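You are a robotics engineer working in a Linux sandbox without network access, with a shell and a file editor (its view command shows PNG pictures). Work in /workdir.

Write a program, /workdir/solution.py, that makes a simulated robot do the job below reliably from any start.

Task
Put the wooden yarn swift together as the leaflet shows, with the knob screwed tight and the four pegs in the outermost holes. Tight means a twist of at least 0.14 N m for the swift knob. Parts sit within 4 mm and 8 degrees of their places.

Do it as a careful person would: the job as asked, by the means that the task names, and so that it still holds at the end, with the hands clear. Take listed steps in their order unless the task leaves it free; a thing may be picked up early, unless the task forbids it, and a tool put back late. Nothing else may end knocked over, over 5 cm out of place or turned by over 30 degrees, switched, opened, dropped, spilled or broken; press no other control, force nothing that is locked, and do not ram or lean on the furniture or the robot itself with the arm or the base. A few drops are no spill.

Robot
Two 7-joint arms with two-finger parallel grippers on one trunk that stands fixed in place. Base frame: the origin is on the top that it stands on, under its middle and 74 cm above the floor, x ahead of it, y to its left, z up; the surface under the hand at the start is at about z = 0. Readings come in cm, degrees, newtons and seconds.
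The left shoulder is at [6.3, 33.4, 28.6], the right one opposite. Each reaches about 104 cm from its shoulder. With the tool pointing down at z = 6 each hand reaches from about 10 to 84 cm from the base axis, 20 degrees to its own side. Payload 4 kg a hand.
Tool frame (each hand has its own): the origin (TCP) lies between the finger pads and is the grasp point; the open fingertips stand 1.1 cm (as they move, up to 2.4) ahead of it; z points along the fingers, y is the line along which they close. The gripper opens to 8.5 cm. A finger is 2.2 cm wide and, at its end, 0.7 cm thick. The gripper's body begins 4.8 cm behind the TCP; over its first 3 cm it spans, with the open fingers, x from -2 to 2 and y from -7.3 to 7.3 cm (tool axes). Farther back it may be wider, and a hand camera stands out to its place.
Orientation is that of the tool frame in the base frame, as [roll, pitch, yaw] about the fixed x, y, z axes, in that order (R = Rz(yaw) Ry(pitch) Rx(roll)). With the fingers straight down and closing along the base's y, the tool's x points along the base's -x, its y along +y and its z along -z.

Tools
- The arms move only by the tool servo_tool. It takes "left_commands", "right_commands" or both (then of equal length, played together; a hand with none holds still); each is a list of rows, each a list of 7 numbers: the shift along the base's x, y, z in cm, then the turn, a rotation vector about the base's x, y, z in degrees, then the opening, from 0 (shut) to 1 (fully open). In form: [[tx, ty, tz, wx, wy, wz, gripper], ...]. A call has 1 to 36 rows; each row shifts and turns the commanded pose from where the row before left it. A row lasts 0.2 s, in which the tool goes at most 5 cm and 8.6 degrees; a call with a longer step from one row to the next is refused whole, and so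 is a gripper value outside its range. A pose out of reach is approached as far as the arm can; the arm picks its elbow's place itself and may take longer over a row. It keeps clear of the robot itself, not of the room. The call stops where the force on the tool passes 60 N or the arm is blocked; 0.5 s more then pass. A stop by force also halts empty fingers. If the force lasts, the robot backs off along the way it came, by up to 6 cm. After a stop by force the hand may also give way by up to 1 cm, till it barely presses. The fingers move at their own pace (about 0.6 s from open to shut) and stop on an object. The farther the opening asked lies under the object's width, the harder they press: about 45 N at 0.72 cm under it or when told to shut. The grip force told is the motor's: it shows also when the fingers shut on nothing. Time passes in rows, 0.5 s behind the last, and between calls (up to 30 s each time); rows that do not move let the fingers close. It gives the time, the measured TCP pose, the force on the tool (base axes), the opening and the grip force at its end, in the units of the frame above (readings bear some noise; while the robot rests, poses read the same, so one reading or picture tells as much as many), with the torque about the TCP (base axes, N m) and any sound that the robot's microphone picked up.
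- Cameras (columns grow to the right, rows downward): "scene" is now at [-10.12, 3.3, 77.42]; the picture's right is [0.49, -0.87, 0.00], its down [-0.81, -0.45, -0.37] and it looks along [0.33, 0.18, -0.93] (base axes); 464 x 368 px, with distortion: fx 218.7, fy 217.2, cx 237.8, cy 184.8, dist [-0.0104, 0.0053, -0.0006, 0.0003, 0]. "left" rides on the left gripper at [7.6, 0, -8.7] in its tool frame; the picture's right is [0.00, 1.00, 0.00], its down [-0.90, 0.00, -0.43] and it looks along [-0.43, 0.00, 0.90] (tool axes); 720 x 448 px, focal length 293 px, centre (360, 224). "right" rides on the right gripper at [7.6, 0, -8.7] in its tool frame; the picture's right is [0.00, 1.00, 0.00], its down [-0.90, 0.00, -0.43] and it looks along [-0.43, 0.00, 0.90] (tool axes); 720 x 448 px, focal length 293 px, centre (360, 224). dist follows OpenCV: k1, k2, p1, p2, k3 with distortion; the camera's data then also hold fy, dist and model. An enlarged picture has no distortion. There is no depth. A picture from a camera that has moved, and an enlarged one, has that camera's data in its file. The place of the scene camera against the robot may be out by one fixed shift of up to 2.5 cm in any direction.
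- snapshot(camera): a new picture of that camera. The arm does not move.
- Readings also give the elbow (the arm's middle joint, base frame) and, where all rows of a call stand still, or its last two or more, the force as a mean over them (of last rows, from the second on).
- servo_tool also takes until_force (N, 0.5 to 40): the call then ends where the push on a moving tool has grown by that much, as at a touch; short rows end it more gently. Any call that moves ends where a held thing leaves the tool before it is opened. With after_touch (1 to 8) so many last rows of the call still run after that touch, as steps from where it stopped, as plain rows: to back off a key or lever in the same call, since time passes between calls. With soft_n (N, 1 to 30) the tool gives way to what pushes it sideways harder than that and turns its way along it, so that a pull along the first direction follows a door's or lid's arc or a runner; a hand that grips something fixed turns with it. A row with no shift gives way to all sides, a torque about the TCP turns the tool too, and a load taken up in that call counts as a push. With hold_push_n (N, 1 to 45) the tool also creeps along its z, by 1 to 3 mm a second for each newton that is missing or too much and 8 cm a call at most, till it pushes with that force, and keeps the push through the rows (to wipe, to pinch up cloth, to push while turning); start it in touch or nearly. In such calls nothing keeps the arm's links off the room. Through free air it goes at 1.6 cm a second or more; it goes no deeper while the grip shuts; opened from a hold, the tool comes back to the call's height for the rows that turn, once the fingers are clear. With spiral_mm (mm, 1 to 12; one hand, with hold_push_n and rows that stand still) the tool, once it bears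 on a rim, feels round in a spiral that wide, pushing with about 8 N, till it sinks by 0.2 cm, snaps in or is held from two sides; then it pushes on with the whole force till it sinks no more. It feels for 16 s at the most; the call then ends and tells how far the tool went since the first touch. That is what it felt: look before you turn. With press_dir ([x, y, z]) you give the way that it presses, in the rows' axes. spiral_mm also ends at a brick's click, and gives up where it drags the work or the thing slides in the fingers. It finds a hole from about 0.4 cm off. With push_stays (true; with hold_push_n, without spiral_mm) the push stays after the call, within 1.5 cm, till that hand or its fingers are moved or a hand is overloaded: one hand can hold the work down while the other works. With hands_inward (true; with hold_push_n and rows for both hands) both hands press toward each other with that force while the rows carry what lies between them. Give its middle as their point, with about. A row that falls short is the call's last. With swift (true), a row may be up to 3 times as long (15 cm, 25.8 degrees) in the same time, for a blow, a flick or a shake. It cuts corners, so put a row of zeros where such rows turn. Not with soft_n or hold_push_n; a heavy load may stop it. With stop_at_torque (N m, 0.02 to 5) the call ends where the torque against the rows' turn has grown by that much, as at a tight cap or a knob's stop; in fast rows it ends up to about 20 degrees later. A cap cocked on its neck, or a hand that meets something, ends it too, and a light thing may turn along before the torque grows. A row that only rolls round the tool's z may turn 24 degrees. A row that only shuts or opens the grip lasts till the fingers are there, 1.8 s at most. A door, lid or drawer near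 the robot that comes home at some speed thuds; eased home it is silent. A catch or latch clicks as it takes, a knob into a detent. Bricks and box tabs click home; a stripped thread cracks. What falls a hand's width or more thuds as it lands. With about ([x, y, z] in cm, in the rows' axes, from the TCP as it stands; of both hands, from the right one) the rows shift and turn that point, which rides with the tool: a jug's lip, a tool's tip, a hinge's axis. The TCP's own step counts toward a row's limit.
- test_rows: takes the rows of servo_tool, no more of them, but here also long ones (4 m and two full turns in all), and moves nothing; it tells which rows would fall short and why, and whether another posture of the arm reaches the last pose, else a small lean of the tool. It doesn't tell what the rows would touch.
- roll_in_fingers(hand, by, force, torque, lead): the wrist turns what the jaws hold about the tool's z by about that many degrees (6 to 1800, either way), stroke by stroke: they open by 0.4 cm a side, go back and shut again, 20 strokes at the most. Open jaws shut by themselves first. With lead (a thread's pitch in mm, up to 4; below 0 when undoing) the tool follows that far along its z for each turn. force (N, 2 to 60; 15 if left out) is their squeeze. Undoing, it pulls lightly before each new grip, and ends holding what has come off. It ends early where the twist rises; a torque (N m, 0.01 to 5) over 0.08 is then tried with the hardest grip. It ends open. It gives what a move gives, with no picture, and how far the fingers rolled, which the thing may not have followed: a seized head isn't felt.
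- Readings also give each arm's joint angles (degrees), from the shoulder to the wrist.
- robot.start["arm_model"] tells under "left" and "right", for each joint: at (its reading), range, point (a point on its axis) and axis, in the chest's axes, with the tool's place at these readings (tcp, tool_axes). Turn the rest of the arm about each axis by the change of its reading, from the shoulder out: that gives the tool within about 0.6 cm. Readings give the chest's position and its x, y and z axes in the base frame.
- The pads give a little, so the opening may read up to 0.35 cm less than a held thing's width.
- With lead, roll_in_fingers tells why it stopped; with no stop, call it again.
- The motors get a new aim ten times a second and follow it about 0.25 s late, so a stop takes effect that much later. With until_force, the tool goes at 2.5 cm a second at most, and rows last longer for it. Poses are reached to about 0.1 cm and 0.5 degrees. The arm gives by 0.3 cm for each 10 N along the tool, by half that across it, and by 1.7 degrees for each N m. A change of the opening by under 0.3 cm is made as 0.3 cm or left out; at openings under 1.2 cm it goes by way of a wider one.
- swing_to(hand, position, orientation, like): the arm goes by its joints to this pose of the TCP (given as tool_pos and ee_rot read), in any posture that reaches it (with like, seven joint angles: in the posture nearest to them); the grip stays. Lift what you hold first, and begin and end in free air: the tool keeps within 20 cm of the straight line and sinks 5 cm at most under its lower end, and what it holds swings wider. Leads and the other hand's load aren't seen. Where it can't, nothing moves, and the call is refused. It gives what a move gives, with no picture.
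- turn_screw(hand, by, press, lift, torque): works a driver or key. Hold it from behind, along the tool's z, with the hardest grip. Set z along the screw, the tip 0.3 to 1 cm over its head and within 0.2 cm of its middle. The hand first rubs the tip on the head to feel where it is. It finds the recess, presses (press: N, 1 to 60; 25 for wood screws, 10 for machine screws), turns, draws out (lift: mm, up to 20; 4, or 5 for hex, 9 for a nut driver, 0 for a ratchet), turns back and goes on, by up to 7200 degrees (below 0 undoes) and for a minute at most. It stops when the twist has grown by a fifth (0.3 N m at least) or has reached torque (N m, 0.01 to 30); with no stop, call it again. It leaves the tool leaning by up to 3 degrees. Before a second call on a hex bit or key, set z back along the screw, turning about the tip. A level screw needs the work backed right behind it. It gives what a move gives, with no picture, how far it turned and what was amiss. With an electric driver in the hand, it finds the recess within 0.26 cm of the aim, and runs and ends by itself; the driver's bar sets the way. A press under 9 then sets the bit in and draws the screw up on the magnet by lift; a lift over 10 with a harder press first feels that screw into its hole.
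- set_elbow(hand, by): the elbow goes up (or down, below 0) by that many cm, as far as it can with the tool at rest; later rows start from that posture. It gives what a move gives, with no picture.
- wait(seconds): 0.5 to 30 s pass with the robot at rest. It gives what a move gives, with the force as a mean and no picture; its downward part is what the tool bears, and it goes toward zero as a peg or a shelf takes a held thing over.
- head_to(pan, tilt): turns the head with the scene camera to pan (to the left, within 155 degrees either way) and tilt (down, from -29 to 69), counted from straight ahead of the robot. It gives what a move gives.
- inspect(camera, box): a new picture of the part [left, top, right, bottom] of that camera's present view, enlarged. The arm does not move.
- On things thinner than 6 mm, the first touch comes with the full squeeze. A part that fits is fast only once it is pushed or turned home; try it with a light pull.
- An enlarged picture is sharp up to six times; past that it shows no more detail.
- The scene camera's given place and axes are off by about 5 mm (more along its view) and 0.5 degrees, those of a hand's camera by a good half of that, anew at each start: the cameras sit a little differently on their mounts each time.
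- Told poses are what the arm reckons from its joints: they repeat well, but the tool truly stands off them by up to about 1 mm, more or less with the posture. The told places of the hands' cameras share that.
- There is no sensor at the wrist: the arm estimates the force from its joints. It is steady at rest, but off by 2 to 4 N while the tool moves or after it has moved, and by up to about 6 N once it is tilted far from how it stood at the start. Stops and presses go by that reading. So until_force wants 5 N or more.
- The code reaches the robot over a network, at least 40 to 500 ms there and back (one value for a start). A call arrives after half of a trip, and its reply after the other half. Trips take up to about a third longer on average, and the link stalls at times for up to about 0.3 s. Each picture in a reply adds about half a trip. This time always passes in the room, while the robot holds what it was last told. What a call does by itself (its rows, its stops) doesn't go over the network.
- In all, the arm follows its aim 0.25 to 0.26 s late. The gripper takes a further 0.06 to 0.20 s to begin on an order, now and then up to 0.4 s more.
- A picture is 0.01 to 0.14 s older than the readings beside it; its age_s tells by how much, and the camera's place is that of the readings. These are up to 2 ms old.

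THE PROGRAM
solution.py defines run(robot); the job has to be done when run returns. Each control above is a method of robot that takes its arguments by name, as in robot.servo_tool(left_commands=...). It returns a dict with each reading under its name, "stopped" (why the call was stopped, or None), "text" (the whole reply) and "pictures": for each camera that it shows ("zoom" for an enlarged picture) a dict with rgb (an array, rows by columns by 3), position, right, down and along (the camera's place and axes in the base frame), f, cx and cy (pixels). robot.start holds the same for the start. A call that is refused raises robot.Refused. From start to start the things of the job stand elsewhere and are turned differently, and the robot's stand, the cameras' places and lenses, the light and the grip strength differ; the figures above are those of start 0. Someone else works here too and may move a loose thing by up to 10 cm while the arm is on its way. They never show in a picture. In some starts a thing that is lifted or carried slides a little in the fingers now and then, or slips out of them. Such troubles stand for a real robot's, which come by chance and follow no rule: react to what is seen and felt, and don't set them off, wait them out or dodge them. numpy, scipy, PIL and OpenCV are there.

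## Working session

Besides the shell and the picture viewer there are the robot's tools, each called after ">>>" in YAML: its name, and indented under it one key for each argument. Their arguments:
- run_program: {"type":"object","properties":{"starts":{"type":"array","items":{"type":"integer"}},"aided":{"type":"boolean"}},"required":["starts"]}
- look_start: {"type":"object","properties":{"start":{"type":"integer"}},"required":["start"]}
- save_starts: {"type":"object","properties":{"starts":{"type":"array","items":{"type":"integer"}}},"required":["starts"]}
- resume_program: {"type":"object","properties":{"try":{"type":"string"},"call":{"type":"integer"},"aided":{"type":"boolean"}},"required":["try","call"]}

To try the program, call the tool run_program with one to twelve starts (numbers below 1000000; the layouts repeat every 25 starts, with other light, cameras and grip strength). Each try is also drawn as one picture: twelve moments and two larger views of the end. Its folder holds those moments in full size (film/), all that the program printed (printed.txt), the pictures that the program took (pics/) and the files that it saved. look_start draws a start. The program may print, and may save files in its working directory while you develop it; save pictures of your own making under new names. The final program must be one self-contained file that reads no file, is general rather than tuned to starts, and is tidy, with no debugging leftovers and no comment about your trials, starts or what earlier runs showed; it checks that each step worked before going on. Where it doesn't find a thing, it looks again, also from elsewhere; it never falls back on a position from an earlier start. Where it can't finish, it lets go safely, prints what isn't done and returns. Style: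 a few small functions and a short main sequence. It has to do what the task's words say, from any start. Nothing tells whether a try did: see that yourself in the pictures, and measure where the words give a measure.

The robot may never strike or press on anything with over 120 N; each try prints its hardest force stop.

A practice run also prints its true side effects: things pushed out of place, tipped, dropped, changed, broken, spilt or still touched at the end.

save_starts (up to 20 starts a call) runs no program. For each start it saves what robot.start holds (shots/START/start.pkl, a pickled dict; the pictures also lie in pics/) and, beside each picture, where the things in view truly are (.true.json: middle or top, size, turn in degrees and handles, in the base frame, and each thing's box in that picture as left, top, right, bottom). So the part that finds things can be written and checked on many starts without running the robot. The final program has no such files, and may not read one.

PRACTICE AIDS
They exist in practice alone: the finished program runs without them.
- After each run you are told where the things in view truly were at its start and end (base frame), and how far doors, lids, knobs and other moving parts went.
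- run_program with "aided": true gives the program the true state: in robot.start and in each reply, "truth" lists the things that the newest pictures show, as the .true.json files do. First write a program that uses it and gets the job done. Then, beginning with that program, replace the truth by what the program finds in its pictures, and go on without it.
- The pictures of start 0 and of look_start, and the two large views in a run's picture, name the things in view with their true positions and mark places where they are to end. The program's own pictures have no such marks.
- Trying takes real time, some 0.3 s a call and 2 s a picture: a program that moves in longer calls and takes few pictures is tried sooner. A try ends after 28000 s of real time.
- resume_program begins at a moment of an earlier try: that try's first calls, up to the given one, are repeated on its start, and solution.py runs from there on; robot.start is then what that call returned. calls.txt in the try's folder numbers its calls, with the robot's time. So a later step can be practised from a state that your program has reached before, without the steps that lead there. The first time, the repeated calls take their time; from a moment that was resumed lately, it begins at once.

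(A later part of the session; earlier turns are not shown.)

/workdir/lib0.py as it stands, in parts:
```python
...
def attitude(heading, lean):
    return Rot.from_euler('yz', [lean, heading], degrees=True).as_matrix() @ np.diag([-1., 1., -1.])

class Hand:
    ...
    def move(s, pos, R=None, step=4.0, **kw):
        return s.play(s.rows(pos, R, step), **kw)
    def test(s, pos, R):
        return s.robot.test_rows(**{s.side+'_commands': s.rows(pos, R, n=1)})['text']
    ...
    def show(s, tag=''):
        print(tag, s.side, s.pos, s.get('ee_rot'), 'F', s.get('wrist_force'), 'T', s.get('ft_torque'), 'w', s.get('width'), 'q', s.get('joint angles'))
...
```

```bash
cd /workdir; ls; cat lib0.py; cat exp.py; cat kin.py; ls runs
```

```text
exp.py
kin.py
lib0.py
mont.py
pics
runs
shots
solution.py
start0
import numpy as np
import cv2
from scipy.spatial.transform import Rotation as Rot

def attitude(heading, lean):
    return Rot.from_euler('yz', [lean, heading], degrees=True).as_matrix() @ np.diag([-1., 1., -1.])

class Hand:
    def __init__(s, robot, side, shared):
        s.robot, s.side, s.shared = robot, side, shared
        s.open = 1.0
        s.sync()
    def sync(s): s.cp, s.cR = s.pos, s.R
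    def get(s, k): return np.array(s.shared['r'][s.side+'_'+k], float)
    @property
    def pos(s): return s.get('tool_pos')
    @property
    def R(s): return Rot.from_euler('xyz', s.get('ee_rot'), degrees=True).as_matrix()
    def note(s, r):
        if s.side+'_tool_pos' in r: s.shared['r'] = r
        return r
    def rows(s, pos, R=None, step=4.0, turn=8.0, n=None):
        d = np.array(pos, float) - s.cp
        w = np.zeros(3) if R is None else Rot.from_matrix(R @ s.cR.T).as_rotvec(degrees=True)
        n = n or int(max(1, np.ceil(np.linalg.norm(d)/step), np.ceil(np.linalg.norm(w)/turn)))
        return [[*map(float, d/n), *map(float, w/n), s.open]]*n
    def play(s, rows, **kw):
        for i in range(0, len(rows), 36):
            r = s.note(s.robot.servo_tool(**{s.side+'_commands': rows[i:i+36]}, **kw))
            for w in rows[i:i+36]:
                s.cp = s.cp + w[:3]; s.cR = Rot.from_rotvec(w[3:6],degrees=True).as_matrix() @ s.cR
            if r['stopped']: 
                s.sync(); print('STOP', r['stopped'][:110]); break
            if np.linalg.norm(s.cp-s.pos)>.3: print('SHORT',np.round(s.pos-s.cp,2), r['text'].split('head pan')[1][20:200])
        return r
    def move(s, pos, R=None, step=4.0, **kw):
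        return s.play(s.rows(pos, R, step), **kw)
    def test(s, pos, R):
        return s.robot.test_rows(**{s.side+'_commands': s.rows(pos, R, n=1)})['text']
    def grip(s, width):
        s.open = float(np.clip(width/8.5, 0, 1))
        return s.play([[0,0,0,0,0,0,s.open]])
    def show(s, tag=''):
        print(tag, s.side, s.pos, s.get('ee_rot'), 'F', s.get('wrist_force'), 'T', s.get('ft_torque'), 'w', s.get('width'), 'q', s.get('joint angles'))
    def swing(s, pos, R, like):
        e = Rot.from_matrix(R).as_euler('xyz', degrees=True)
        r = s.note(s.robot.swing_to(hand=s.side, position=[float(v) for v in pos], orientation=[float(v) for v in e], like=like)); s.cp,s.cR=np.array(pos,float),R; return r
def project(pic, P):
    d = np.asarray(P, float) - pic['position']
    z = d @ pic['along']
    return np.stack([pic['cx'] + pic['f'] * (d @ pic['right']) / z, pic['cy'] + pic['f'] * (d @ pic['down']) / z], -1)
def campic(h):
    R=h.R
    return dict(position=h.pos+R@[7.6,0,-8.7], right=R@[0,1,0], down=R@[-.9026,0,-.4305], along=R@[-.4305,0,.9026], f=292.7,cx=360,cy=224)
def zoom(h, P, times=6):
    u,v=project(campic(h),P); w,hh=360/times,224/times
    u=np.clip(u,w,720-w); v=np.clip(v,hh,448-hh)
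    return h.robot.inspect(camera=h.side, box=[int(u-w),int(v-hh),int(u+w),int(v+hh)])['pictures']['zoom']
def truth(r,name): return [t for t in r.get('truth',[]) if t['name']==name]
def unit(a): return np.array([np.cos(np.radians(a)),np.sin(np.radians(a)),0])
UP=np.array([0,0,1.])
def settle(h,pos,R,n=4,log=False):
    for i in range(n):
        h.move(pos,R)
        e=h.pos-pos; w=Rot.from_matrix(h.R@R.T).as_rotvec(degrees=True)
        if log: print('   settle',np.round(e,2),np.round(w,2))
        if np.linalg.norm(e)<.035 and np.linalg.norm(w)<.25: break
def look(h,name):
    return truth(h.robot.snapshot(camera=h.side),name)

def brief(ts): return [(t['name'],t['centre'],t['yaw'],t['tilt']) for t in ts]
import pickle
LV=[([26,50,26],20,22),([27,32,22],90,15),([27,20,24],-10,22),([28,26,13],30,25)]
RV=[([22,-12,26],45,20),([27,5,26],90,10),([27,-3,24],-10,15),([28,2,14],30,25)]
def trial(h,name,k,known,heading,lean,off,below,shift,roll=0):
    def fresh():
        r=h.robot.snapshot(camera=h.side); ts=truth(r,name)
        return ts
    t=known[name][k]; 
    for attempt in range(2):
        c=np.array(t['centre']); H=t['size'][2] if name!='swift foot' else 2.2; W=t['size'][1]
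        a=t['yaw'] if heading is None else heading
        R=Rot.from_euler('x',roll,degrees=True).as_matrix()@attitude(a,lean); g=np.array([*c[:2],t['foot_top_z'][0]+below])+off*unit(a)
        h.open=(W+1.7)/8.5
        h.move([*g[:2],17],R); h.move([*g[:2],g[2]+(5 if name!='yarn peg' else 6)],R)
        ts=fresh()
        if not ts: print('no truth',name); break
        t2=min(ts,key=lambda q:np.linalg.norm(np.array(q['centre'])-c))
        if np.linalg.norm(np.array(t2['centre'])-c)<.5: break
        print('MOVED',name,t['centre'],t['yaw'],'->',t2['centre'],t2['yaw'],'clock',h.shared['r']['clock']); h.move([*g[:2],17]); return
    r=h.move(g,R,step=2,until_force=10)
    if r['stopped']: print('blocked',name); h.move([*g[:2],17]); return
    h.grip(0); w=h.get('width'); t0=h.shared['r']['clock']
    for p in (g+11*UP,g+11*UP+shift,g+11*UP):
        r=h.move(p,R)
        if r['stopped']: print('LOST',name,k,'after',round(r['clock']-t0,1),'s at',h.pos-g,brief(fresh())); h.grip(8); h.move([*g[:2],17]); return
    ts=fresh()
    if ts:
        t2=max(ts,key=lambda q:q['centre'][2]); e=np.array(t2['centre'])-c-11*UP
        if np.linalg.norm(e)>.25 or abs(t2['tilt']-t['tilt'])>1 or roll: print('SLID',name,k,e,t['tilt'],t2['tilt'],t2['yaw']-t['yaw'],w,h.get('width'))
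    h.move(g+2*UP,R); h.move(g,R,step=.5,until_force=8); h.grip(W+1.7); h.move([*g[:2],17])
def run(robot):
    np.set_printoptions(precision=2,suppress=True,linewidth=200)
    sh={'r':robot.start}
    L,Rr=Hand(robot,'left',sh),Hand(robot,'right',sh)
    L.move([*L.pos[:2],39]); Rr.move([*Rr.pos[:2],39])
    L.swing([30,42,36],attitude(25,15),[-60,35,-55,105,35,75,150])
    Rr.swing([26,-25,34],attitude(30,15),[10,35,-50,105,25,70,140])
    out={}; known={}
    def learn(r):
        for n in set(t['name'] for t in r.get('truth',[])):
            if len(truth(r,n))>=len(known.get(n,[])): known[n]=truth(r,n)
    learn(robot.start); out['truth0']=dict(known)
    for h,V,park in ((L,LV,([30,50,26],20,22)),(Rr,RV,([22,-14,26],45,20))):
        for i,(p,a,l) in enumerate(V):
            h.move(p,attitude(a,l)); r=robot.snapshot(camera=h.side); learn(r); out[h.side,i]=(r['pictures'][h.side],r.get('truth'))
        h.move(park[0],attitude(*park[1:]))
    for i,(p,a,l) in enumerate([([22,-14,26],45,20),([27,-17,24],0,20),([17,-16,24],20,25)]):
        Rr.move(p,attitude(a,l)); out['rack',i]=(zoom(Rr,[17,-16,6],1.6),None)
    pickle.dump(out,open('survey.pkl','wb'))
    try:
        trial(Rr,'wooden collar',0,known,45,37,.7,2.75,[8,6,0])
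        trial(Rr,'nylon washer',0,known,45,37,.7,2.0,[8,6,0])
        trial(Rr,'swift knob',0,known,0,0,0,2.75,[8,6,0],roll=-8)
        trial(Rr,'yarn peg',1,known,0,20,.5,8.5,[2,10,0])
        Rr.move([26,-25,26],attitude(30,15))
        trial(L,'cross foot',0,known,None,22,5,2.85,[4,4,0])
        trial(L,'swift arm',0,known,None,22,4.6,2.85,[4,4,0])
        trial(L,'swift arm',1,known,None,22,4.6,2.85,[4,4,0])
        L.move([27,20,22],attitude(0,22))
        trial(L,'swift foot',0,known,None,22,5.5,2.85,[4,0,0])
    except (KeyError,IndexError) as e: print('unknown',e)
import pickle, numpy as np
from scipy.spatial.transform import Rotation as Rot
from scipy.optimize import least_squares
from lib0 import attitude
st=pickle.load(open('/workdir/shots/0/start.pkl','rb'))
AM=st['arm_model']; CH=np.array(st['chest position'])
def fk(side,q):
    m=AM[side]; R=np.eye(3); t=np.zeros(3); pts=[]
    for a,p,ax,qq in zip(m['at'],m['point'],m['axis'],q):
        p=np.array(p); pts.append(R@p+t+CH)
        ax=np.array(ax); Ri=Rot.from_rotvec(ax/np.linalg.norm(ax)*np.radians(qq-a)).as_matrix()
        t=R@(p-Ri@p)+t; R=R@Ri
    return R@np.array(m['tcp'])+t+CH, R@np.array(m['tool_axes']).T, np.array(pts)
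def ik(side,pos,R,q0,fix=None):
    def res(q):
        p,r,_=fk(side,q)
        e=[*(p-pos),*(Rot.from_matrix(r@R.T).as_rotvec()*30),*(0.0005*(q-q0))]
        if fix is not None: e.append((q[fix[0]]-fix[1])*.3)
        return e
    s=least_squares(res,q0)
    return s.x, np.linalg.norm(s.fun[:6])
def margin(side,q):
    r=np.array(AM[side]['range']); return min(np.minimum(q-r[:,0],r[:,1]-q))
if __name__=='__main__':
    np.set_printoptions(precision=0,suppress=True,linewidth=200)
    for s in range(13):
        t=pickle.load(open(f'/workdir/shots/{s}/start.pkl','rb')); print(s,t['left_joint angles'],t['right_joint angles'])
    def scan(side,pos,h,l):
        print(side,pos,h,l)
        b=np.array([6,33 if side=='left' else -33]); R=attitude(h,l); w=np.array(pos)-31*R[:,2]
        az=np.degrees(np.arctan2(w[1]-b[1],w[0]-b[0])); sg=-1 if side=='left' else 1
        for q3 in (-70,-45,-20,0,20,45,70):
            best=None
            for q5 in (-60,0,60):
              for q7 in (-90,90):
                q,e=ik(side,np.array(pos),R,np.array([sg*az+q3*.6*(1 if side=='left' else -1),35,q3,115,q5,50,q7]),(2,q3))
                q=(q+180)%360-180
                if e<.1 and q[5]>0 and q[3]>0 and q[1]>0: best=q;break
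              if best is not None: break
            if best is not None: print('   ',best,'m',round(margin(side,best)),'elbow',fk(side,best)[2][3])
    for a in [('left',[24,46,3],0,22),('left',[23,15,3],0,22),('left',[18,10,7],-90,22),('left',[18,33,12],0,35),('right',[7.5,-21,4.6],60,35),('right',[18,15,9],60,35),('right',[18,15,9],60,0),('right',[0,15,12],45,20),('right',[18,33,12],0,0)]:
        scan(*a)
002_start0
003_start0
004_start2
005_start2
006_start3
007_start12
008_start12
009_start25
009_start26
009_start27
009_start28
009_start29
009_start30
009_start31
009_start32
```

View /workdir/start0/pics/000_scene.png

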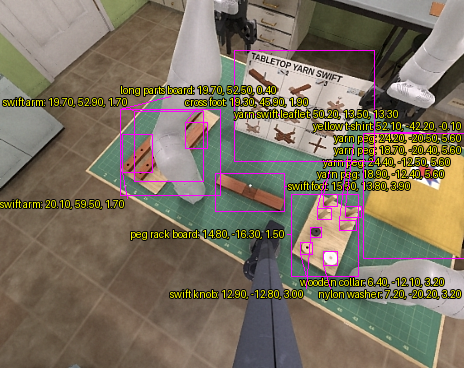

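```bash
cd /workdir; ls runs/009_start25 runs/009_start25/pics | head -80; python3 -c "
import pickle
d=pickle.load(open('runs/009_start25/survey.pkl','rb')); print(d.keys())
print(d['truth0'])
"; cat mont.py; nproc; free -g; python3 -c "import cv2,scipy,numpy;print(cv2.__version__,scipy.__version__,numpy.__version__)"
```

```text
runs/009_start25:
calls.txt
film
film.png
pics
printed.txt
solution.py
survey.pkl

runs/009_start25/pics:
000_left.json
000_left.png
000_right.json
000_right.png
000_scene.json
000_scene.png
008_left.json
008_left.png
010_left.json
010_left.png
013_left.json
013_left.png
015_left.json
015_left.png
018_right.json
018_right.png
021_right.json
021_right.png
023_right.json
023_right.png
026_right.json
026_right.png
029_zoom.json
029_zoom.png
031_zoom.json
031_zoom.png
034_zoom.json
034_zoom.png
037_right.json
037_right.png
045_right.json
045_right.png
053_right.json
053_right.png
060_right.json
060_right.png
069_right.json
069_right.png
073_right.json
073_right.png
080_right.json
080_right.png
090_left.json
090_left.png
097_left.json
097_left.png
106_left.json
106_left.png
111_left.json
111_left.png
118_left.json
118_left.png
128_left.json
128_left.png
dict_keys(['truth0', ('left', 0), ('left', 1), ('left', 2), ('left', 3), ('right', 0), ('right', 1), ('right', 2), ('right', 3), ('rack', 0), ('rack', 1), ('rack', 2)])
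{'yarn peg': [{'name': 'yarn peg', 'centre': [18.9, -12.4, 5.6], 'size': [1.6, 1.6, 10.1], 'yaw': -91.0, 'tilt': 0, 'foot_top_z': [0.5, 10.6]}, {'name': 'yarn peg', 'centre': [24.4, -12.5, 5.6], 'size': [1.6, 1.6, 10.1], 'yaw': -91.0, 'tilt': 0, 'foot_top_z': [0.5, 10.6]}, {'name': 'yarn peg', 'centre': [18.7, -20.4, 5.6], 'size': [1.6, 1.6, 10.1], 'yaw': -91.0, 'tilt': 0, 'foot_top_z': [0.5, 10.6]}, {'name': 'yarn peg', 'centre': [24.2, -20.5, 5.6], 'size': [1.6, 1.6, 10.1], 'yaw': -91.0, 'tilt': 0, 'foot_top_z': [0.5, 10.6]}], 'long parts board': [{'name': 'long parts board', 'centre': [19.7, 52.5, 0.4], 'size': [19.0, 43.0, 0.8], 'yaw': -93.0, 'tilt': 0, 'foot_top_z': [0.0, 0.8]}], 'wooden collar': [{'name': 'wooden collar', 'centre': [6.4, -12.1, 3.2], 'size': [3.6, 3.6, 2.2], 'yaw': -91.0, 'tilt': 0, 'foot_top_z': [2.1, 4.3]}], 'swift foot': [{'name': 'swift foot', 'centre': [15.5, 13.8, 3.9], 'size': [26.0, 4.4, 7.8], 'yaw': -85.0, 'tilt': 0, 'foot_top_z': [0.0, 7.8]}], 'swift arm': [{'name': 'swift arm', 'centre': [19.7, 52.9, 1.7], 'size': [40.0, 3.4, 1.8], 'yaw': -3.0, 'tilt': 0, 'foot_top_z': [0.8, 2.6]}, {'name': 'swift arm', 'centre': [20.1, 59.5, 1.7], 'size': [40.0, 3.4, 1.8], 'yaw': -3.0, 'tilt': 180, 'foot_top_z': [0.8, 2.6]}], 'peg rack board': [{'name': 'peg rack board', 'centre': [14.8, -16.3, 1.5], 'size': [15.0, 24.0, 2.9], 'yaw': -91.0, 'tilt': 0, 'foot_top_z': [0.0, 2.9]}], 'swift knob': [{'name': 'swift knob', 'centre': [12.9, -12.8, 3.0], 'size': [3.1, 3.1, 1.8], 'yaw': -91.0, 'tilt': 0, 'foot_top_z': [2.1, 3.9]}], 'yarn swift leaflet': [{'name': 'yarn swift leaflet', 'centre': [50.2, 13.5, 13.3], 'size': [42.0, 19.3, 26.5], 'yaw': -83.0, 'tilt': 0, 'foot_top_z': [0.0, 26.5]}], 'nylon washer': [{'name': 'nylon washer', 'centre': [7.2, -20.2, 3.2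], 'size': [4.4, 4.4, 0.5], 'yaw': -91.0, 'tilt': 0, 'foot_top_z': [2.9, 3.4]}], 'cross foot': [{'name': 'cross foot', 'centre': [19.3, 45.9, 1.9], 'size': [26.0, 4.4, 2.2], 'yaw': -3.0, 'tilt': 180, 'foot_top_z': [0.8, 3.0]}]}
import sys
from PIL import Image
def mont(files, out, cols=2, scale=1.0):
    ims=[Image.open(f).convert('RGB') for f in files]
    ims=[i.resize((int(i.width*scale),int(i.height*scale)),Image.LANCZOS) for i in ims]
    w=max(i.width for i in ims);h=max(i.height for i in ims)
    rows=(len(ims)+cols-1)//cols
    M=Image.new('RGB',(w*cols,h*rows))
    for k,i in enumerate(ims): M.paste(i,((k%cols)*w,(k//cols)*h))
    M.save(out)
if __name__=='__main__':
    mont(sys.argv[4:],sys.argv[1],int(sys.argv[2]),float(sys.argv[3]))
2
               total        used        free      shared  buff/cache   available
Mem:               3           0           3           0           0           3
Swap:              0           0           0
4.12.0 1.16.1 2.3.5
```

```bash
cd /workdir; P=runs/009_start25/pics; python3 mont.py pics/m.png 2 1 $P/008_left.png $P/010_left.png $P/018_right.png $P/021_right.png $P/023_right.png $P/026_right.png $P/029_zoom.png $P/031_zoom.png
```

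```text
(no output)
```

View /workdir/pics/m.png

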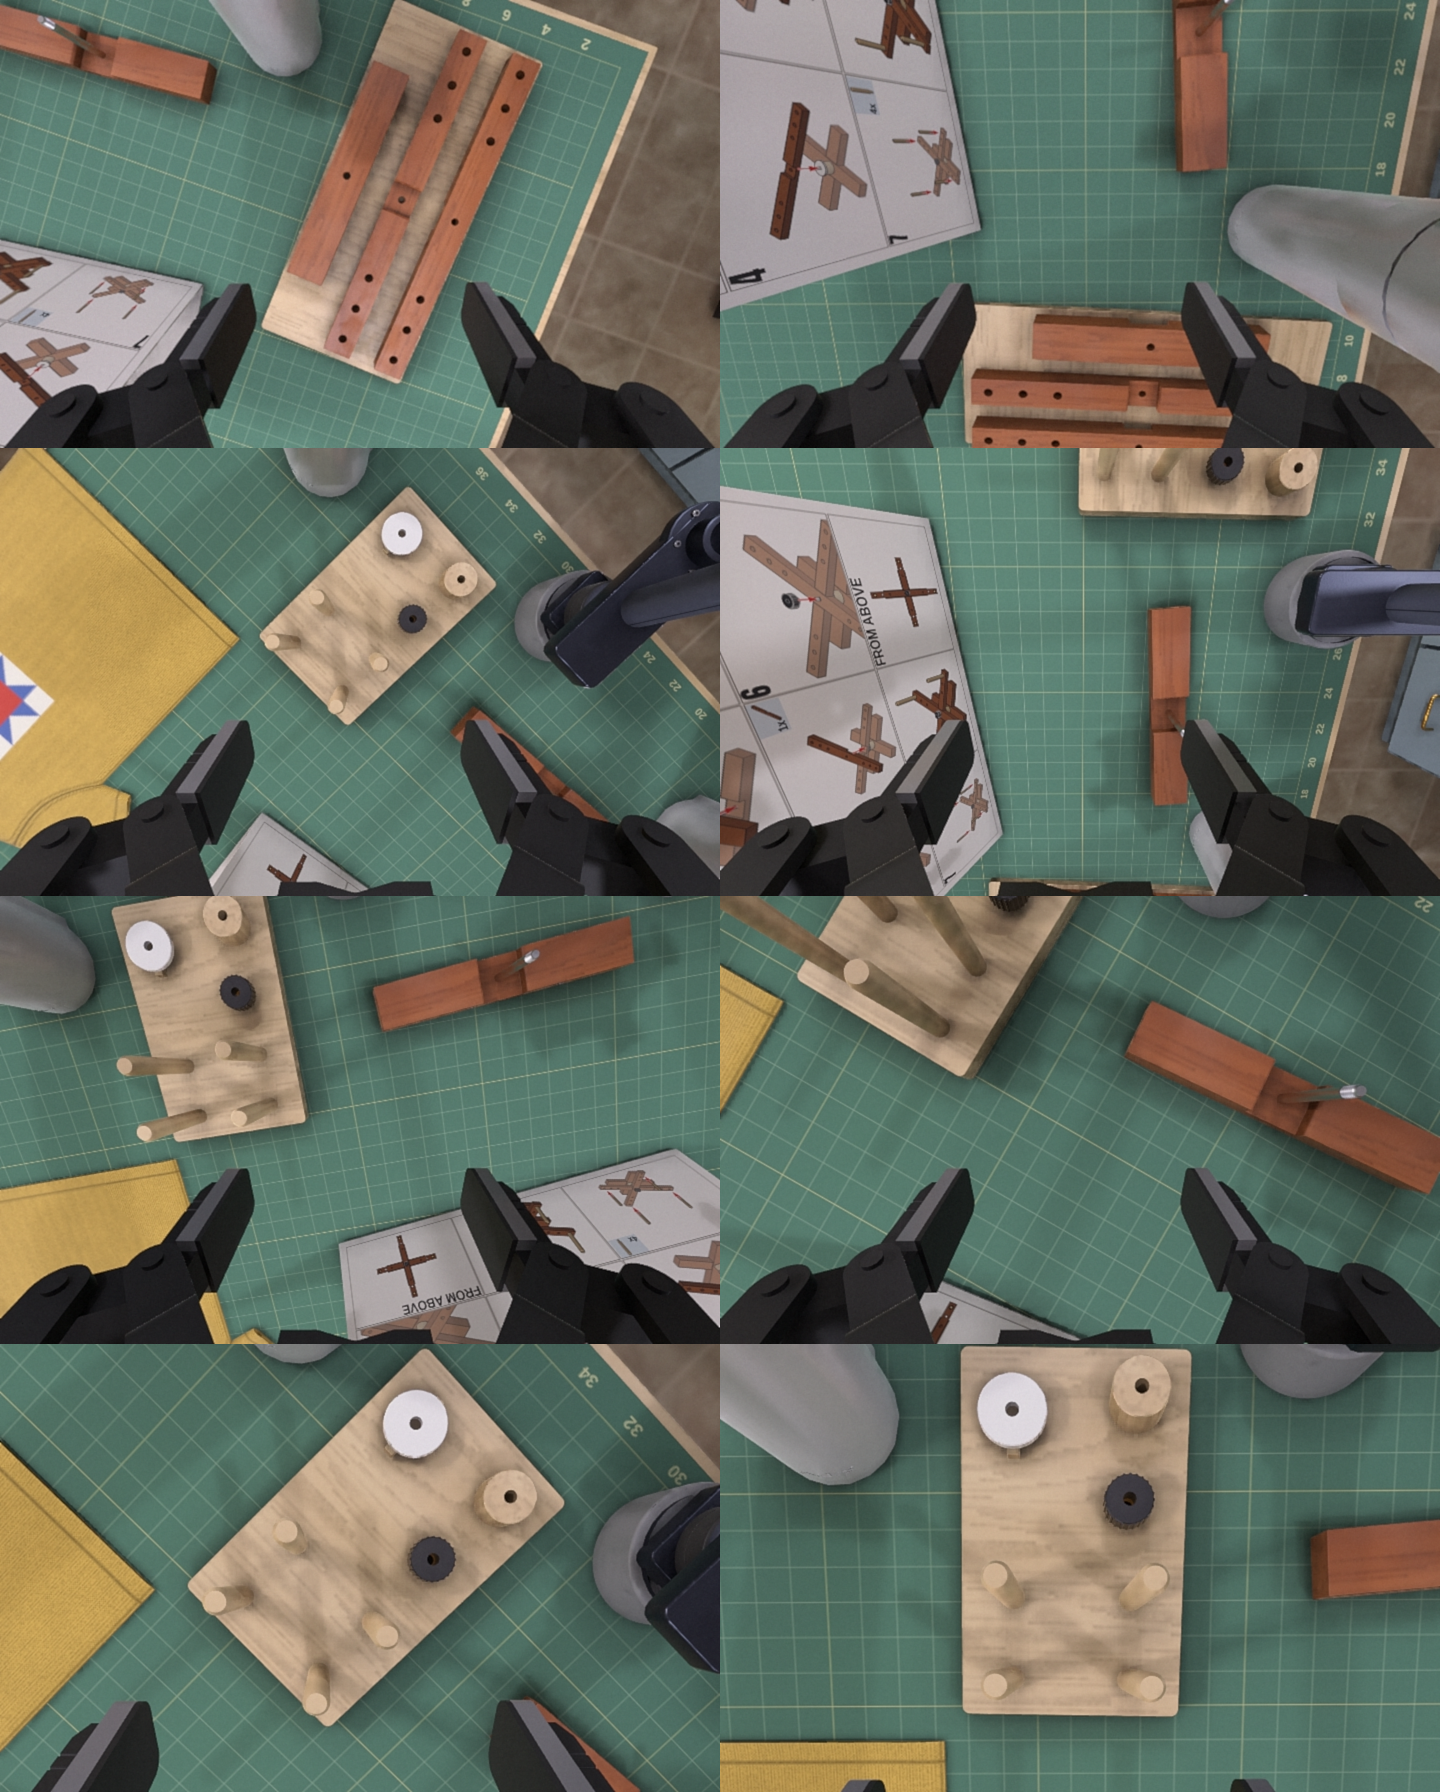

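```bash
cd /workdir; head -c 2500 runs/009_start25/printed.txt; echo; head -16 runs/009_start25/calls.txt | cut -c1-250; python3 -c "
import pickle
st=pickle.load(open('shots/0/start.pkl','rb'))
for s in ('left','right'): print(st['arm_model'][s]['range'])
print(st.keys())"
```

```text
SHORT [ -1.57 -18.69 -10.  ] 
MOVED swift knob [12.9, -12.8, 3.0] -91.0 -> [13.0, -14.8, 3.0] -89.0 clock 82.3
SHORT [ -1.45 -18.9   -9.89] 
SHORT [ -1.46 -18.9   -1.55] 
SHORT [ -1.4  -19.02  -1.3 ] 
SHORT [ -1.3  -19.25  -1.03] 
SHORT [ -1.5  -18.85  -1.55] 
SHORT [ -2.12 -19.64  -1.55] 
SHORT [ -2.18 -19.63  -1.53] 
SLID cross foot 0 [  0.   0. -11.] 180 180 0.0 0.0 0.0
SHORT [ -2.25 -19.62  -1.52] 
STOP stopped in row 4 (left hand): the force on the tool changed by as much as was asked; the commanded pose now li
SHORT [ -1.88 -16.91 -12.23] 
SHORT [ -1.86 -22.88 -12.24] 
STOP stopped in row 3 (left hand): the force on the tool passed its limit at 60 N (the readings are from after the 
STOP stopped in row 1 (left hand): the force on the tool changed by as much as was asked; the commanded pose now li
blocked swift arm
SHORT [ -1.72 -21.54 -13.63] 
stops so far: 1, the hardest at 60 N
SHORT [ -2.2  -27.65 -13.63] 
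stops so far: 1, the hardest at 60 N
STOP stopped in row 3 (left hand): the force on the tool passed its limit at 62 N (the readings are from after the 
SHORT [ -2.21 -28.16  -1.45] 
stops so far: 2, the hardest at 62 N
SHORT [ -2.06 -28.41  -1.03] 
stops so far: 2, the hardest at 62 N
SHORT [ -2.22 -28.19  -1.59] 
stops so far: 2, the hardest at 62 N
SHORT [ -5.58 -31.65  -1.61] 
stops so far: 2, the hardest at 62 N
SHORT [ -5.64 -31.64  -1.58] 
stops so far: 2, the hardest at 62 N
SLID swift arm 1 [ -0.4  -6.6 -11. ] 180 0 0.0 0.0 0.0
SHORT [ -5.66 -31.64  -1.63] 
stops so far: 2, the hardest at 62 N
STOP stopped in row 4 (left hand): the force on the tool changed by as much as was asked; the commanded pose now li
SHORT [ -4.81 -27.45 -12.31] 
stops so far: 2, the hardest at 62 N
SHORT [ -4.83 -27.66 -12.35] 
stops so far: 2, the hardest at 62 N
SHORT [  3.78 -18.5   -8.47] 
stops so far: 2, the hardest at 62 N
STOP stopped in row 3 (left hand): the force on the tool passed its limit at 70 N (the readings are from after the 
STOP stopped in row 4 (left hand): the force on the tool changed by as much as was asked; the commanded pose now li
blocked swift foot

1 0.8 s servo_tool
2 1.8 s servo_tool
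3 16.6 s swing_to
4 21.7 s swing_to
5 23.2 s servo_tool
6 23.3 s snapshot
7 25.7 s servo_tool
8 25.8 s snapshot
9 29.1 s servo_tool
10 29.2 s snapshot
11 31.0 s servo_tool
12 31.1 s snapshot
13 32.1 s servo_tool
14 33.5 s servo_tool
15 33.6 s snapshot
16 35.4 s servo_tool
[[-175.0, 175.0], [-126.0, 126.0], [-175.0, 175.0], [2.0, 145.0], [-175.0, 175.0], [-117.0, 117.0], [-175.0, 175.0]]
[[-175.0, 175.0], [-126.0, 126.0], [-175.0, 175.0], [2.0, 145.0], [-175.0, 175.0], [-117.0, 117.0], [-175.0, 175.0]]
dict_keys(['stopped', 'text', 'clock', 'left_tool_pos', 'left_ee_rot', 'left_wrist_force', 'left_ft_torque', 'left_width', 'left_gripper_force', 'left_joint angles', 'left_elbow', 'right_tool_pos', 'right_ee_rot', 'right_wrist_force', 'right_ft_torque', 'right_width', 'right_gripper_force', 'right_joint angles', 'right_elbow', 'chest position', 'chest axes', 'head pan, tilt', 'pictures', 'arm_model'])
```

```bash
cd /workdir; for f in 008 010 013 015 090; do python3 -c "
import json,sys
d=json.load(open('runs/009_start25/pics/${f}_left.json')); print({k:v for k,v in d.items() if k in ('position','along','right')})"; done; python3 -c "
from lib0 import *
for p,a,l in [([26,50,26],20,22),([27,32,22],90,15),([27,20,24],-10,22),([28,26,13],30,25)]:
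    R=attitude(a,l); print(np.round(p+R@[7.6,0,-8.7],1),np.round(R@[0,1,0],2))
"; P=runs/009_start25/pics; python3 mont.py pics/m.png 2 .7 $P/013_left.png $P/015_left.png
```

```text
{'position': [22.37, 48.66, 36.92], 'right': [-0.3427, 0.9395, -0.0001], 'along': [0.0566, 0.0206, -0.9982]}
{'position': [27.03, 26.85, 32.41], 'right': [-1.0, -0.0014, 0.0008], 'along': [-0.0011, 0.183, -0.9831]}
{'position': [23.19, 20.6, 34.99], 'right': [0.1695, 0.9856, 0.0025], 'along': [0.059, -0.0077, -0.9982]}
{'position': [25.21, 24.44, 24.16], 'right': [-0.5006, 0.8657, 0.0013], 'along': [0.0049, 0.0043, -1.0]}
{'position': [19.4, 26.04, 18.16], 'right': [-0.0926, 0.9953, 0.0302], 'along': [0.0239, 0.0324, -0.9992]}
[22.4 48.7 36.9] [-0.34  0.94  0.  ]
[27.  26.9 32.4] [-1.  0.  0.]
[23.3 20.7 34.9] [0.17 0.98 0.  ]
[25.2 24.4 24.1] [-0.5   0.87  0.  ]
```

View /workdir/pics/m.png

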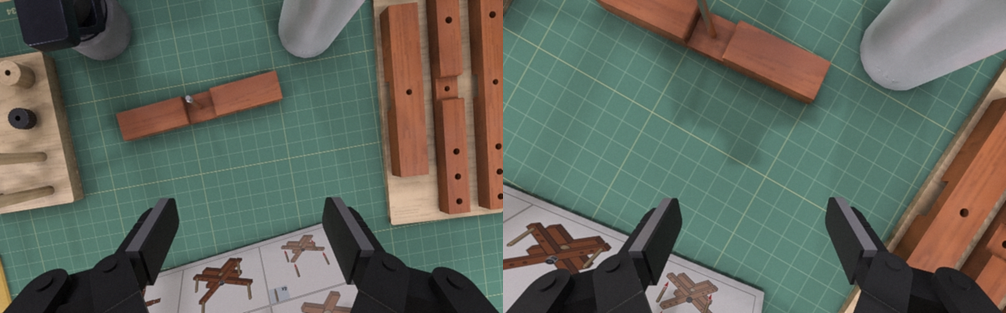

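```bash
cd /workdir; cat > exp.py <<'EOF'

def run(robot):
    np.set_printoptions(precision=2,suppress=True,linewidth=200)
    sh={'r':robot.wait(seconds=.5)}
    L=Hand(robot,'left',sh)
    L.show()
    print(L.test([30,50,26],attitude(20,22)))
    r=L.move([30,50,26],attitude(20,22))
    print({k:v for k,v in r.items() if k not in('pictures','truth')})
EOF
cat lib0.py exp.py > solution.py
```

```text
(no output)
```

>>> resume_program:
  try: "009_start25"
  call: 12

```text
start 25: the program ran to its end; ended at 33 s after 3 calls; force stops 0; side effects: none; picture: runs/010_start25/film.png
truly, at the start (base frame, cm): swift foot middle [15.5, 13.8, 3.9], turned -85.0 degrees; cross foot middle [19.3, 45.9, 1.9], turned -3.0 degrees; swift arm middle [19.7, 52.9, 1.7], turned -3.0 degrees; swift arm middle [20.1, 59.5, 1.7], turned -3.0 degrees; wooden collar middle [6.4, -12.1, 3.2], turned -91.0 degrees; nylon washer middle [7.2, -20.2, 3.2], turned -91.0 degrees; yarn peg middle [18.9, -12.4, 5.6], turned -91.0 degrees; yarn peg middle [24.4, -12.5, 5.6], turned -91.0 degrees; yarn peg middle [18.7, -20.4, 5.6], turned -91.0 degrees; yarn peg middle [24.2, -20.5, 5.6], turned -91.0 degrees; swift knob middle [12.9, -12.8, 3.0], turned -91.0 degrees; yarn swift leaflet middle [50.2, 13.5, 13.3], turned -83.0 degrees; long parts board middle [19.7, 52.5, 0.4], turned -93.0 degrees; peg rack board middle [14.8, -16.3, 1.5], turned -91.0 degrees
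truly, at the end (base frame, cm): swift foot middle [15.5, 13.8, 3.9], turned -85.0 degrees; cross foot middle [19.3, 45.9, 1.9], turned -3.0 degrees; swift arm middle [19.7, 52.9, 1.7], turned -3.0 degrees; swift arm middle [20.1, 59.5, 1.7], turned -3.0 degrees; wooden collar middle [6.4, -12.1, 3.2], turned -91.0 degrees; nylon washer middle [7.2, -20.2, 3.2], turned -91.0 degrees; yarn peg middle [18.9, -12.4, 5.6], turned -91.0 degrees; yarn peg middle [24.4, -12.5, 5.6], turned -91.0 degrees; yarn peg middle [18.7, -20.4, 5.6], turned -91.0 degrees; yarn peg middle [24.2, -20.5, 5.6], turned -91.0 degrees; swift knob middle [12.9, -12.8, 3.0], turned -91.0 degrees; long parts board middle [19.7, 52.5, 0.4], turned -93.0 degrees; yarn swift leaflet middle [50.2, 13.5, 13.3], turned -83.0 degrees; peg rack board middle [14.8, -16.3, 1.5], turned -91.0 degrees
 left [28.02 26.09 13.05] [-180.   -25.  -150.1] F [1.5 0.5 1.4] T [-0.32  0.23  0.21] w 8.52 q [-162.7  -24.5 -153.   123.7  -22.1   60.5  175.4]
left hand would fall short: row 1 (row 1: joint 1, 7 at its end (1 is at the shoulder); short by 21.2 cm and 8.0 degrees; another posture of the arm reaches the last pose)
SHORT [ -1.57 -18.72 -10.04] 
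{'stopped': None, 'text': "clock: 33.3\nleft_tool_pos: [28.43, 31.28, 15.96]\nleft_ee_rot: [179.8, -24.2, -151.9]\nleft_wrist_force: [1.1, 0.0, 1.7]\nleft_ft_torque: [-0.17, 0.15, 0.19]\nleft_width: 8.52\nleft_gripper_force: 0.2\nleft_joint angles: [-175.4, -20.0, -160.0, 120.7, -12.8, 65.0, 175.5]\nleft_elbow: [20.39, 30.1, 68.0]\nleft hand out of reach, approached as far as the arm can: row 2 (row 2: joint 1, 7 at its end (1 is at the shoulder); short by 1.8 cm and 1.0 degrees)\nright_tool_pos: [26.05, -24.95, 34.05]\nright_ee_rot: [-179.9, -15.2, -149.9]\nright_wrist_force: [-0.2, -0.2, -1.3]\nright_ft_torque: [0.1, 0.02, -0.07]\nright_width: 8.52\nright_gripper_force: 0.2\nright_joint angles: [-39.3, 41.1, -113.1, 102.4, 26.1, 105.6, 131.8]\nright_elbow: [26.09, -51.39, 60.7]\nleft joints allow a turn about the tool's z of: [0.0, -360.0]\nchest position: [-0.02, 0.0, 28.57]\nchest axes: [[1.0, 0.0, 0.0], [0.0, 1.0, 0.0], [0.0, 0.0, 1.0]]\nhead pan, tilt: [22.7, 66.3]", 'clock': 33.3, 'left_tool_pos': [28.43, 31.28, 15.96], 'left_ee_rot': [179.8, -24.2, -151.9], 'left_wrist_force': [1.1, 0.0, 1.7], 'left_ft_torque': [-0.17, 0.15, 0.19], 'left_width': 8.52, 'left_gripper_force': 0.2, 'left_joint angles': [-175.4, -20.0, -160.0, 120.7, -12.8, 65.0, 175.5], 'left_elbow': [20.39, 30.1, 68.0], 'left hand out of reach, approached as far as the arm can': 'row 2 (row 2: joint 1, 7 at its end (1 is at the shoulder); short by 1.8 cm and 1.0 degrees)', 'right_tool_pos': [26.05, -24.95, 34.05], 'right_ee_rot': [-179.9, -15.2, -149.9], 'right_wrist_force': [-0.2, -0.2, -1.3], 'right_ft_torque': [0.1, 0.02, -0.07], 'right_width': 8.52, 'right_gripper_force': 0.2, 'right_joint angles': [-39.3, 41.1, -113.1, 102.4, 26.1, 105.6, 131.8], 'right_elbow': [26.09, -51.39, 60.7], "left joints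 allow a turn about the tool's z of": [0.0, -360.0], 'chest position': [-0.02, 0.0, 28.57], 'chest axes': [[1.0, 0.0, 0.0], [0.0, 1.0, 0.0], [0.0, 0.0, 1.0]], 'head pan, tilt': [22.7, 66.3]}
```

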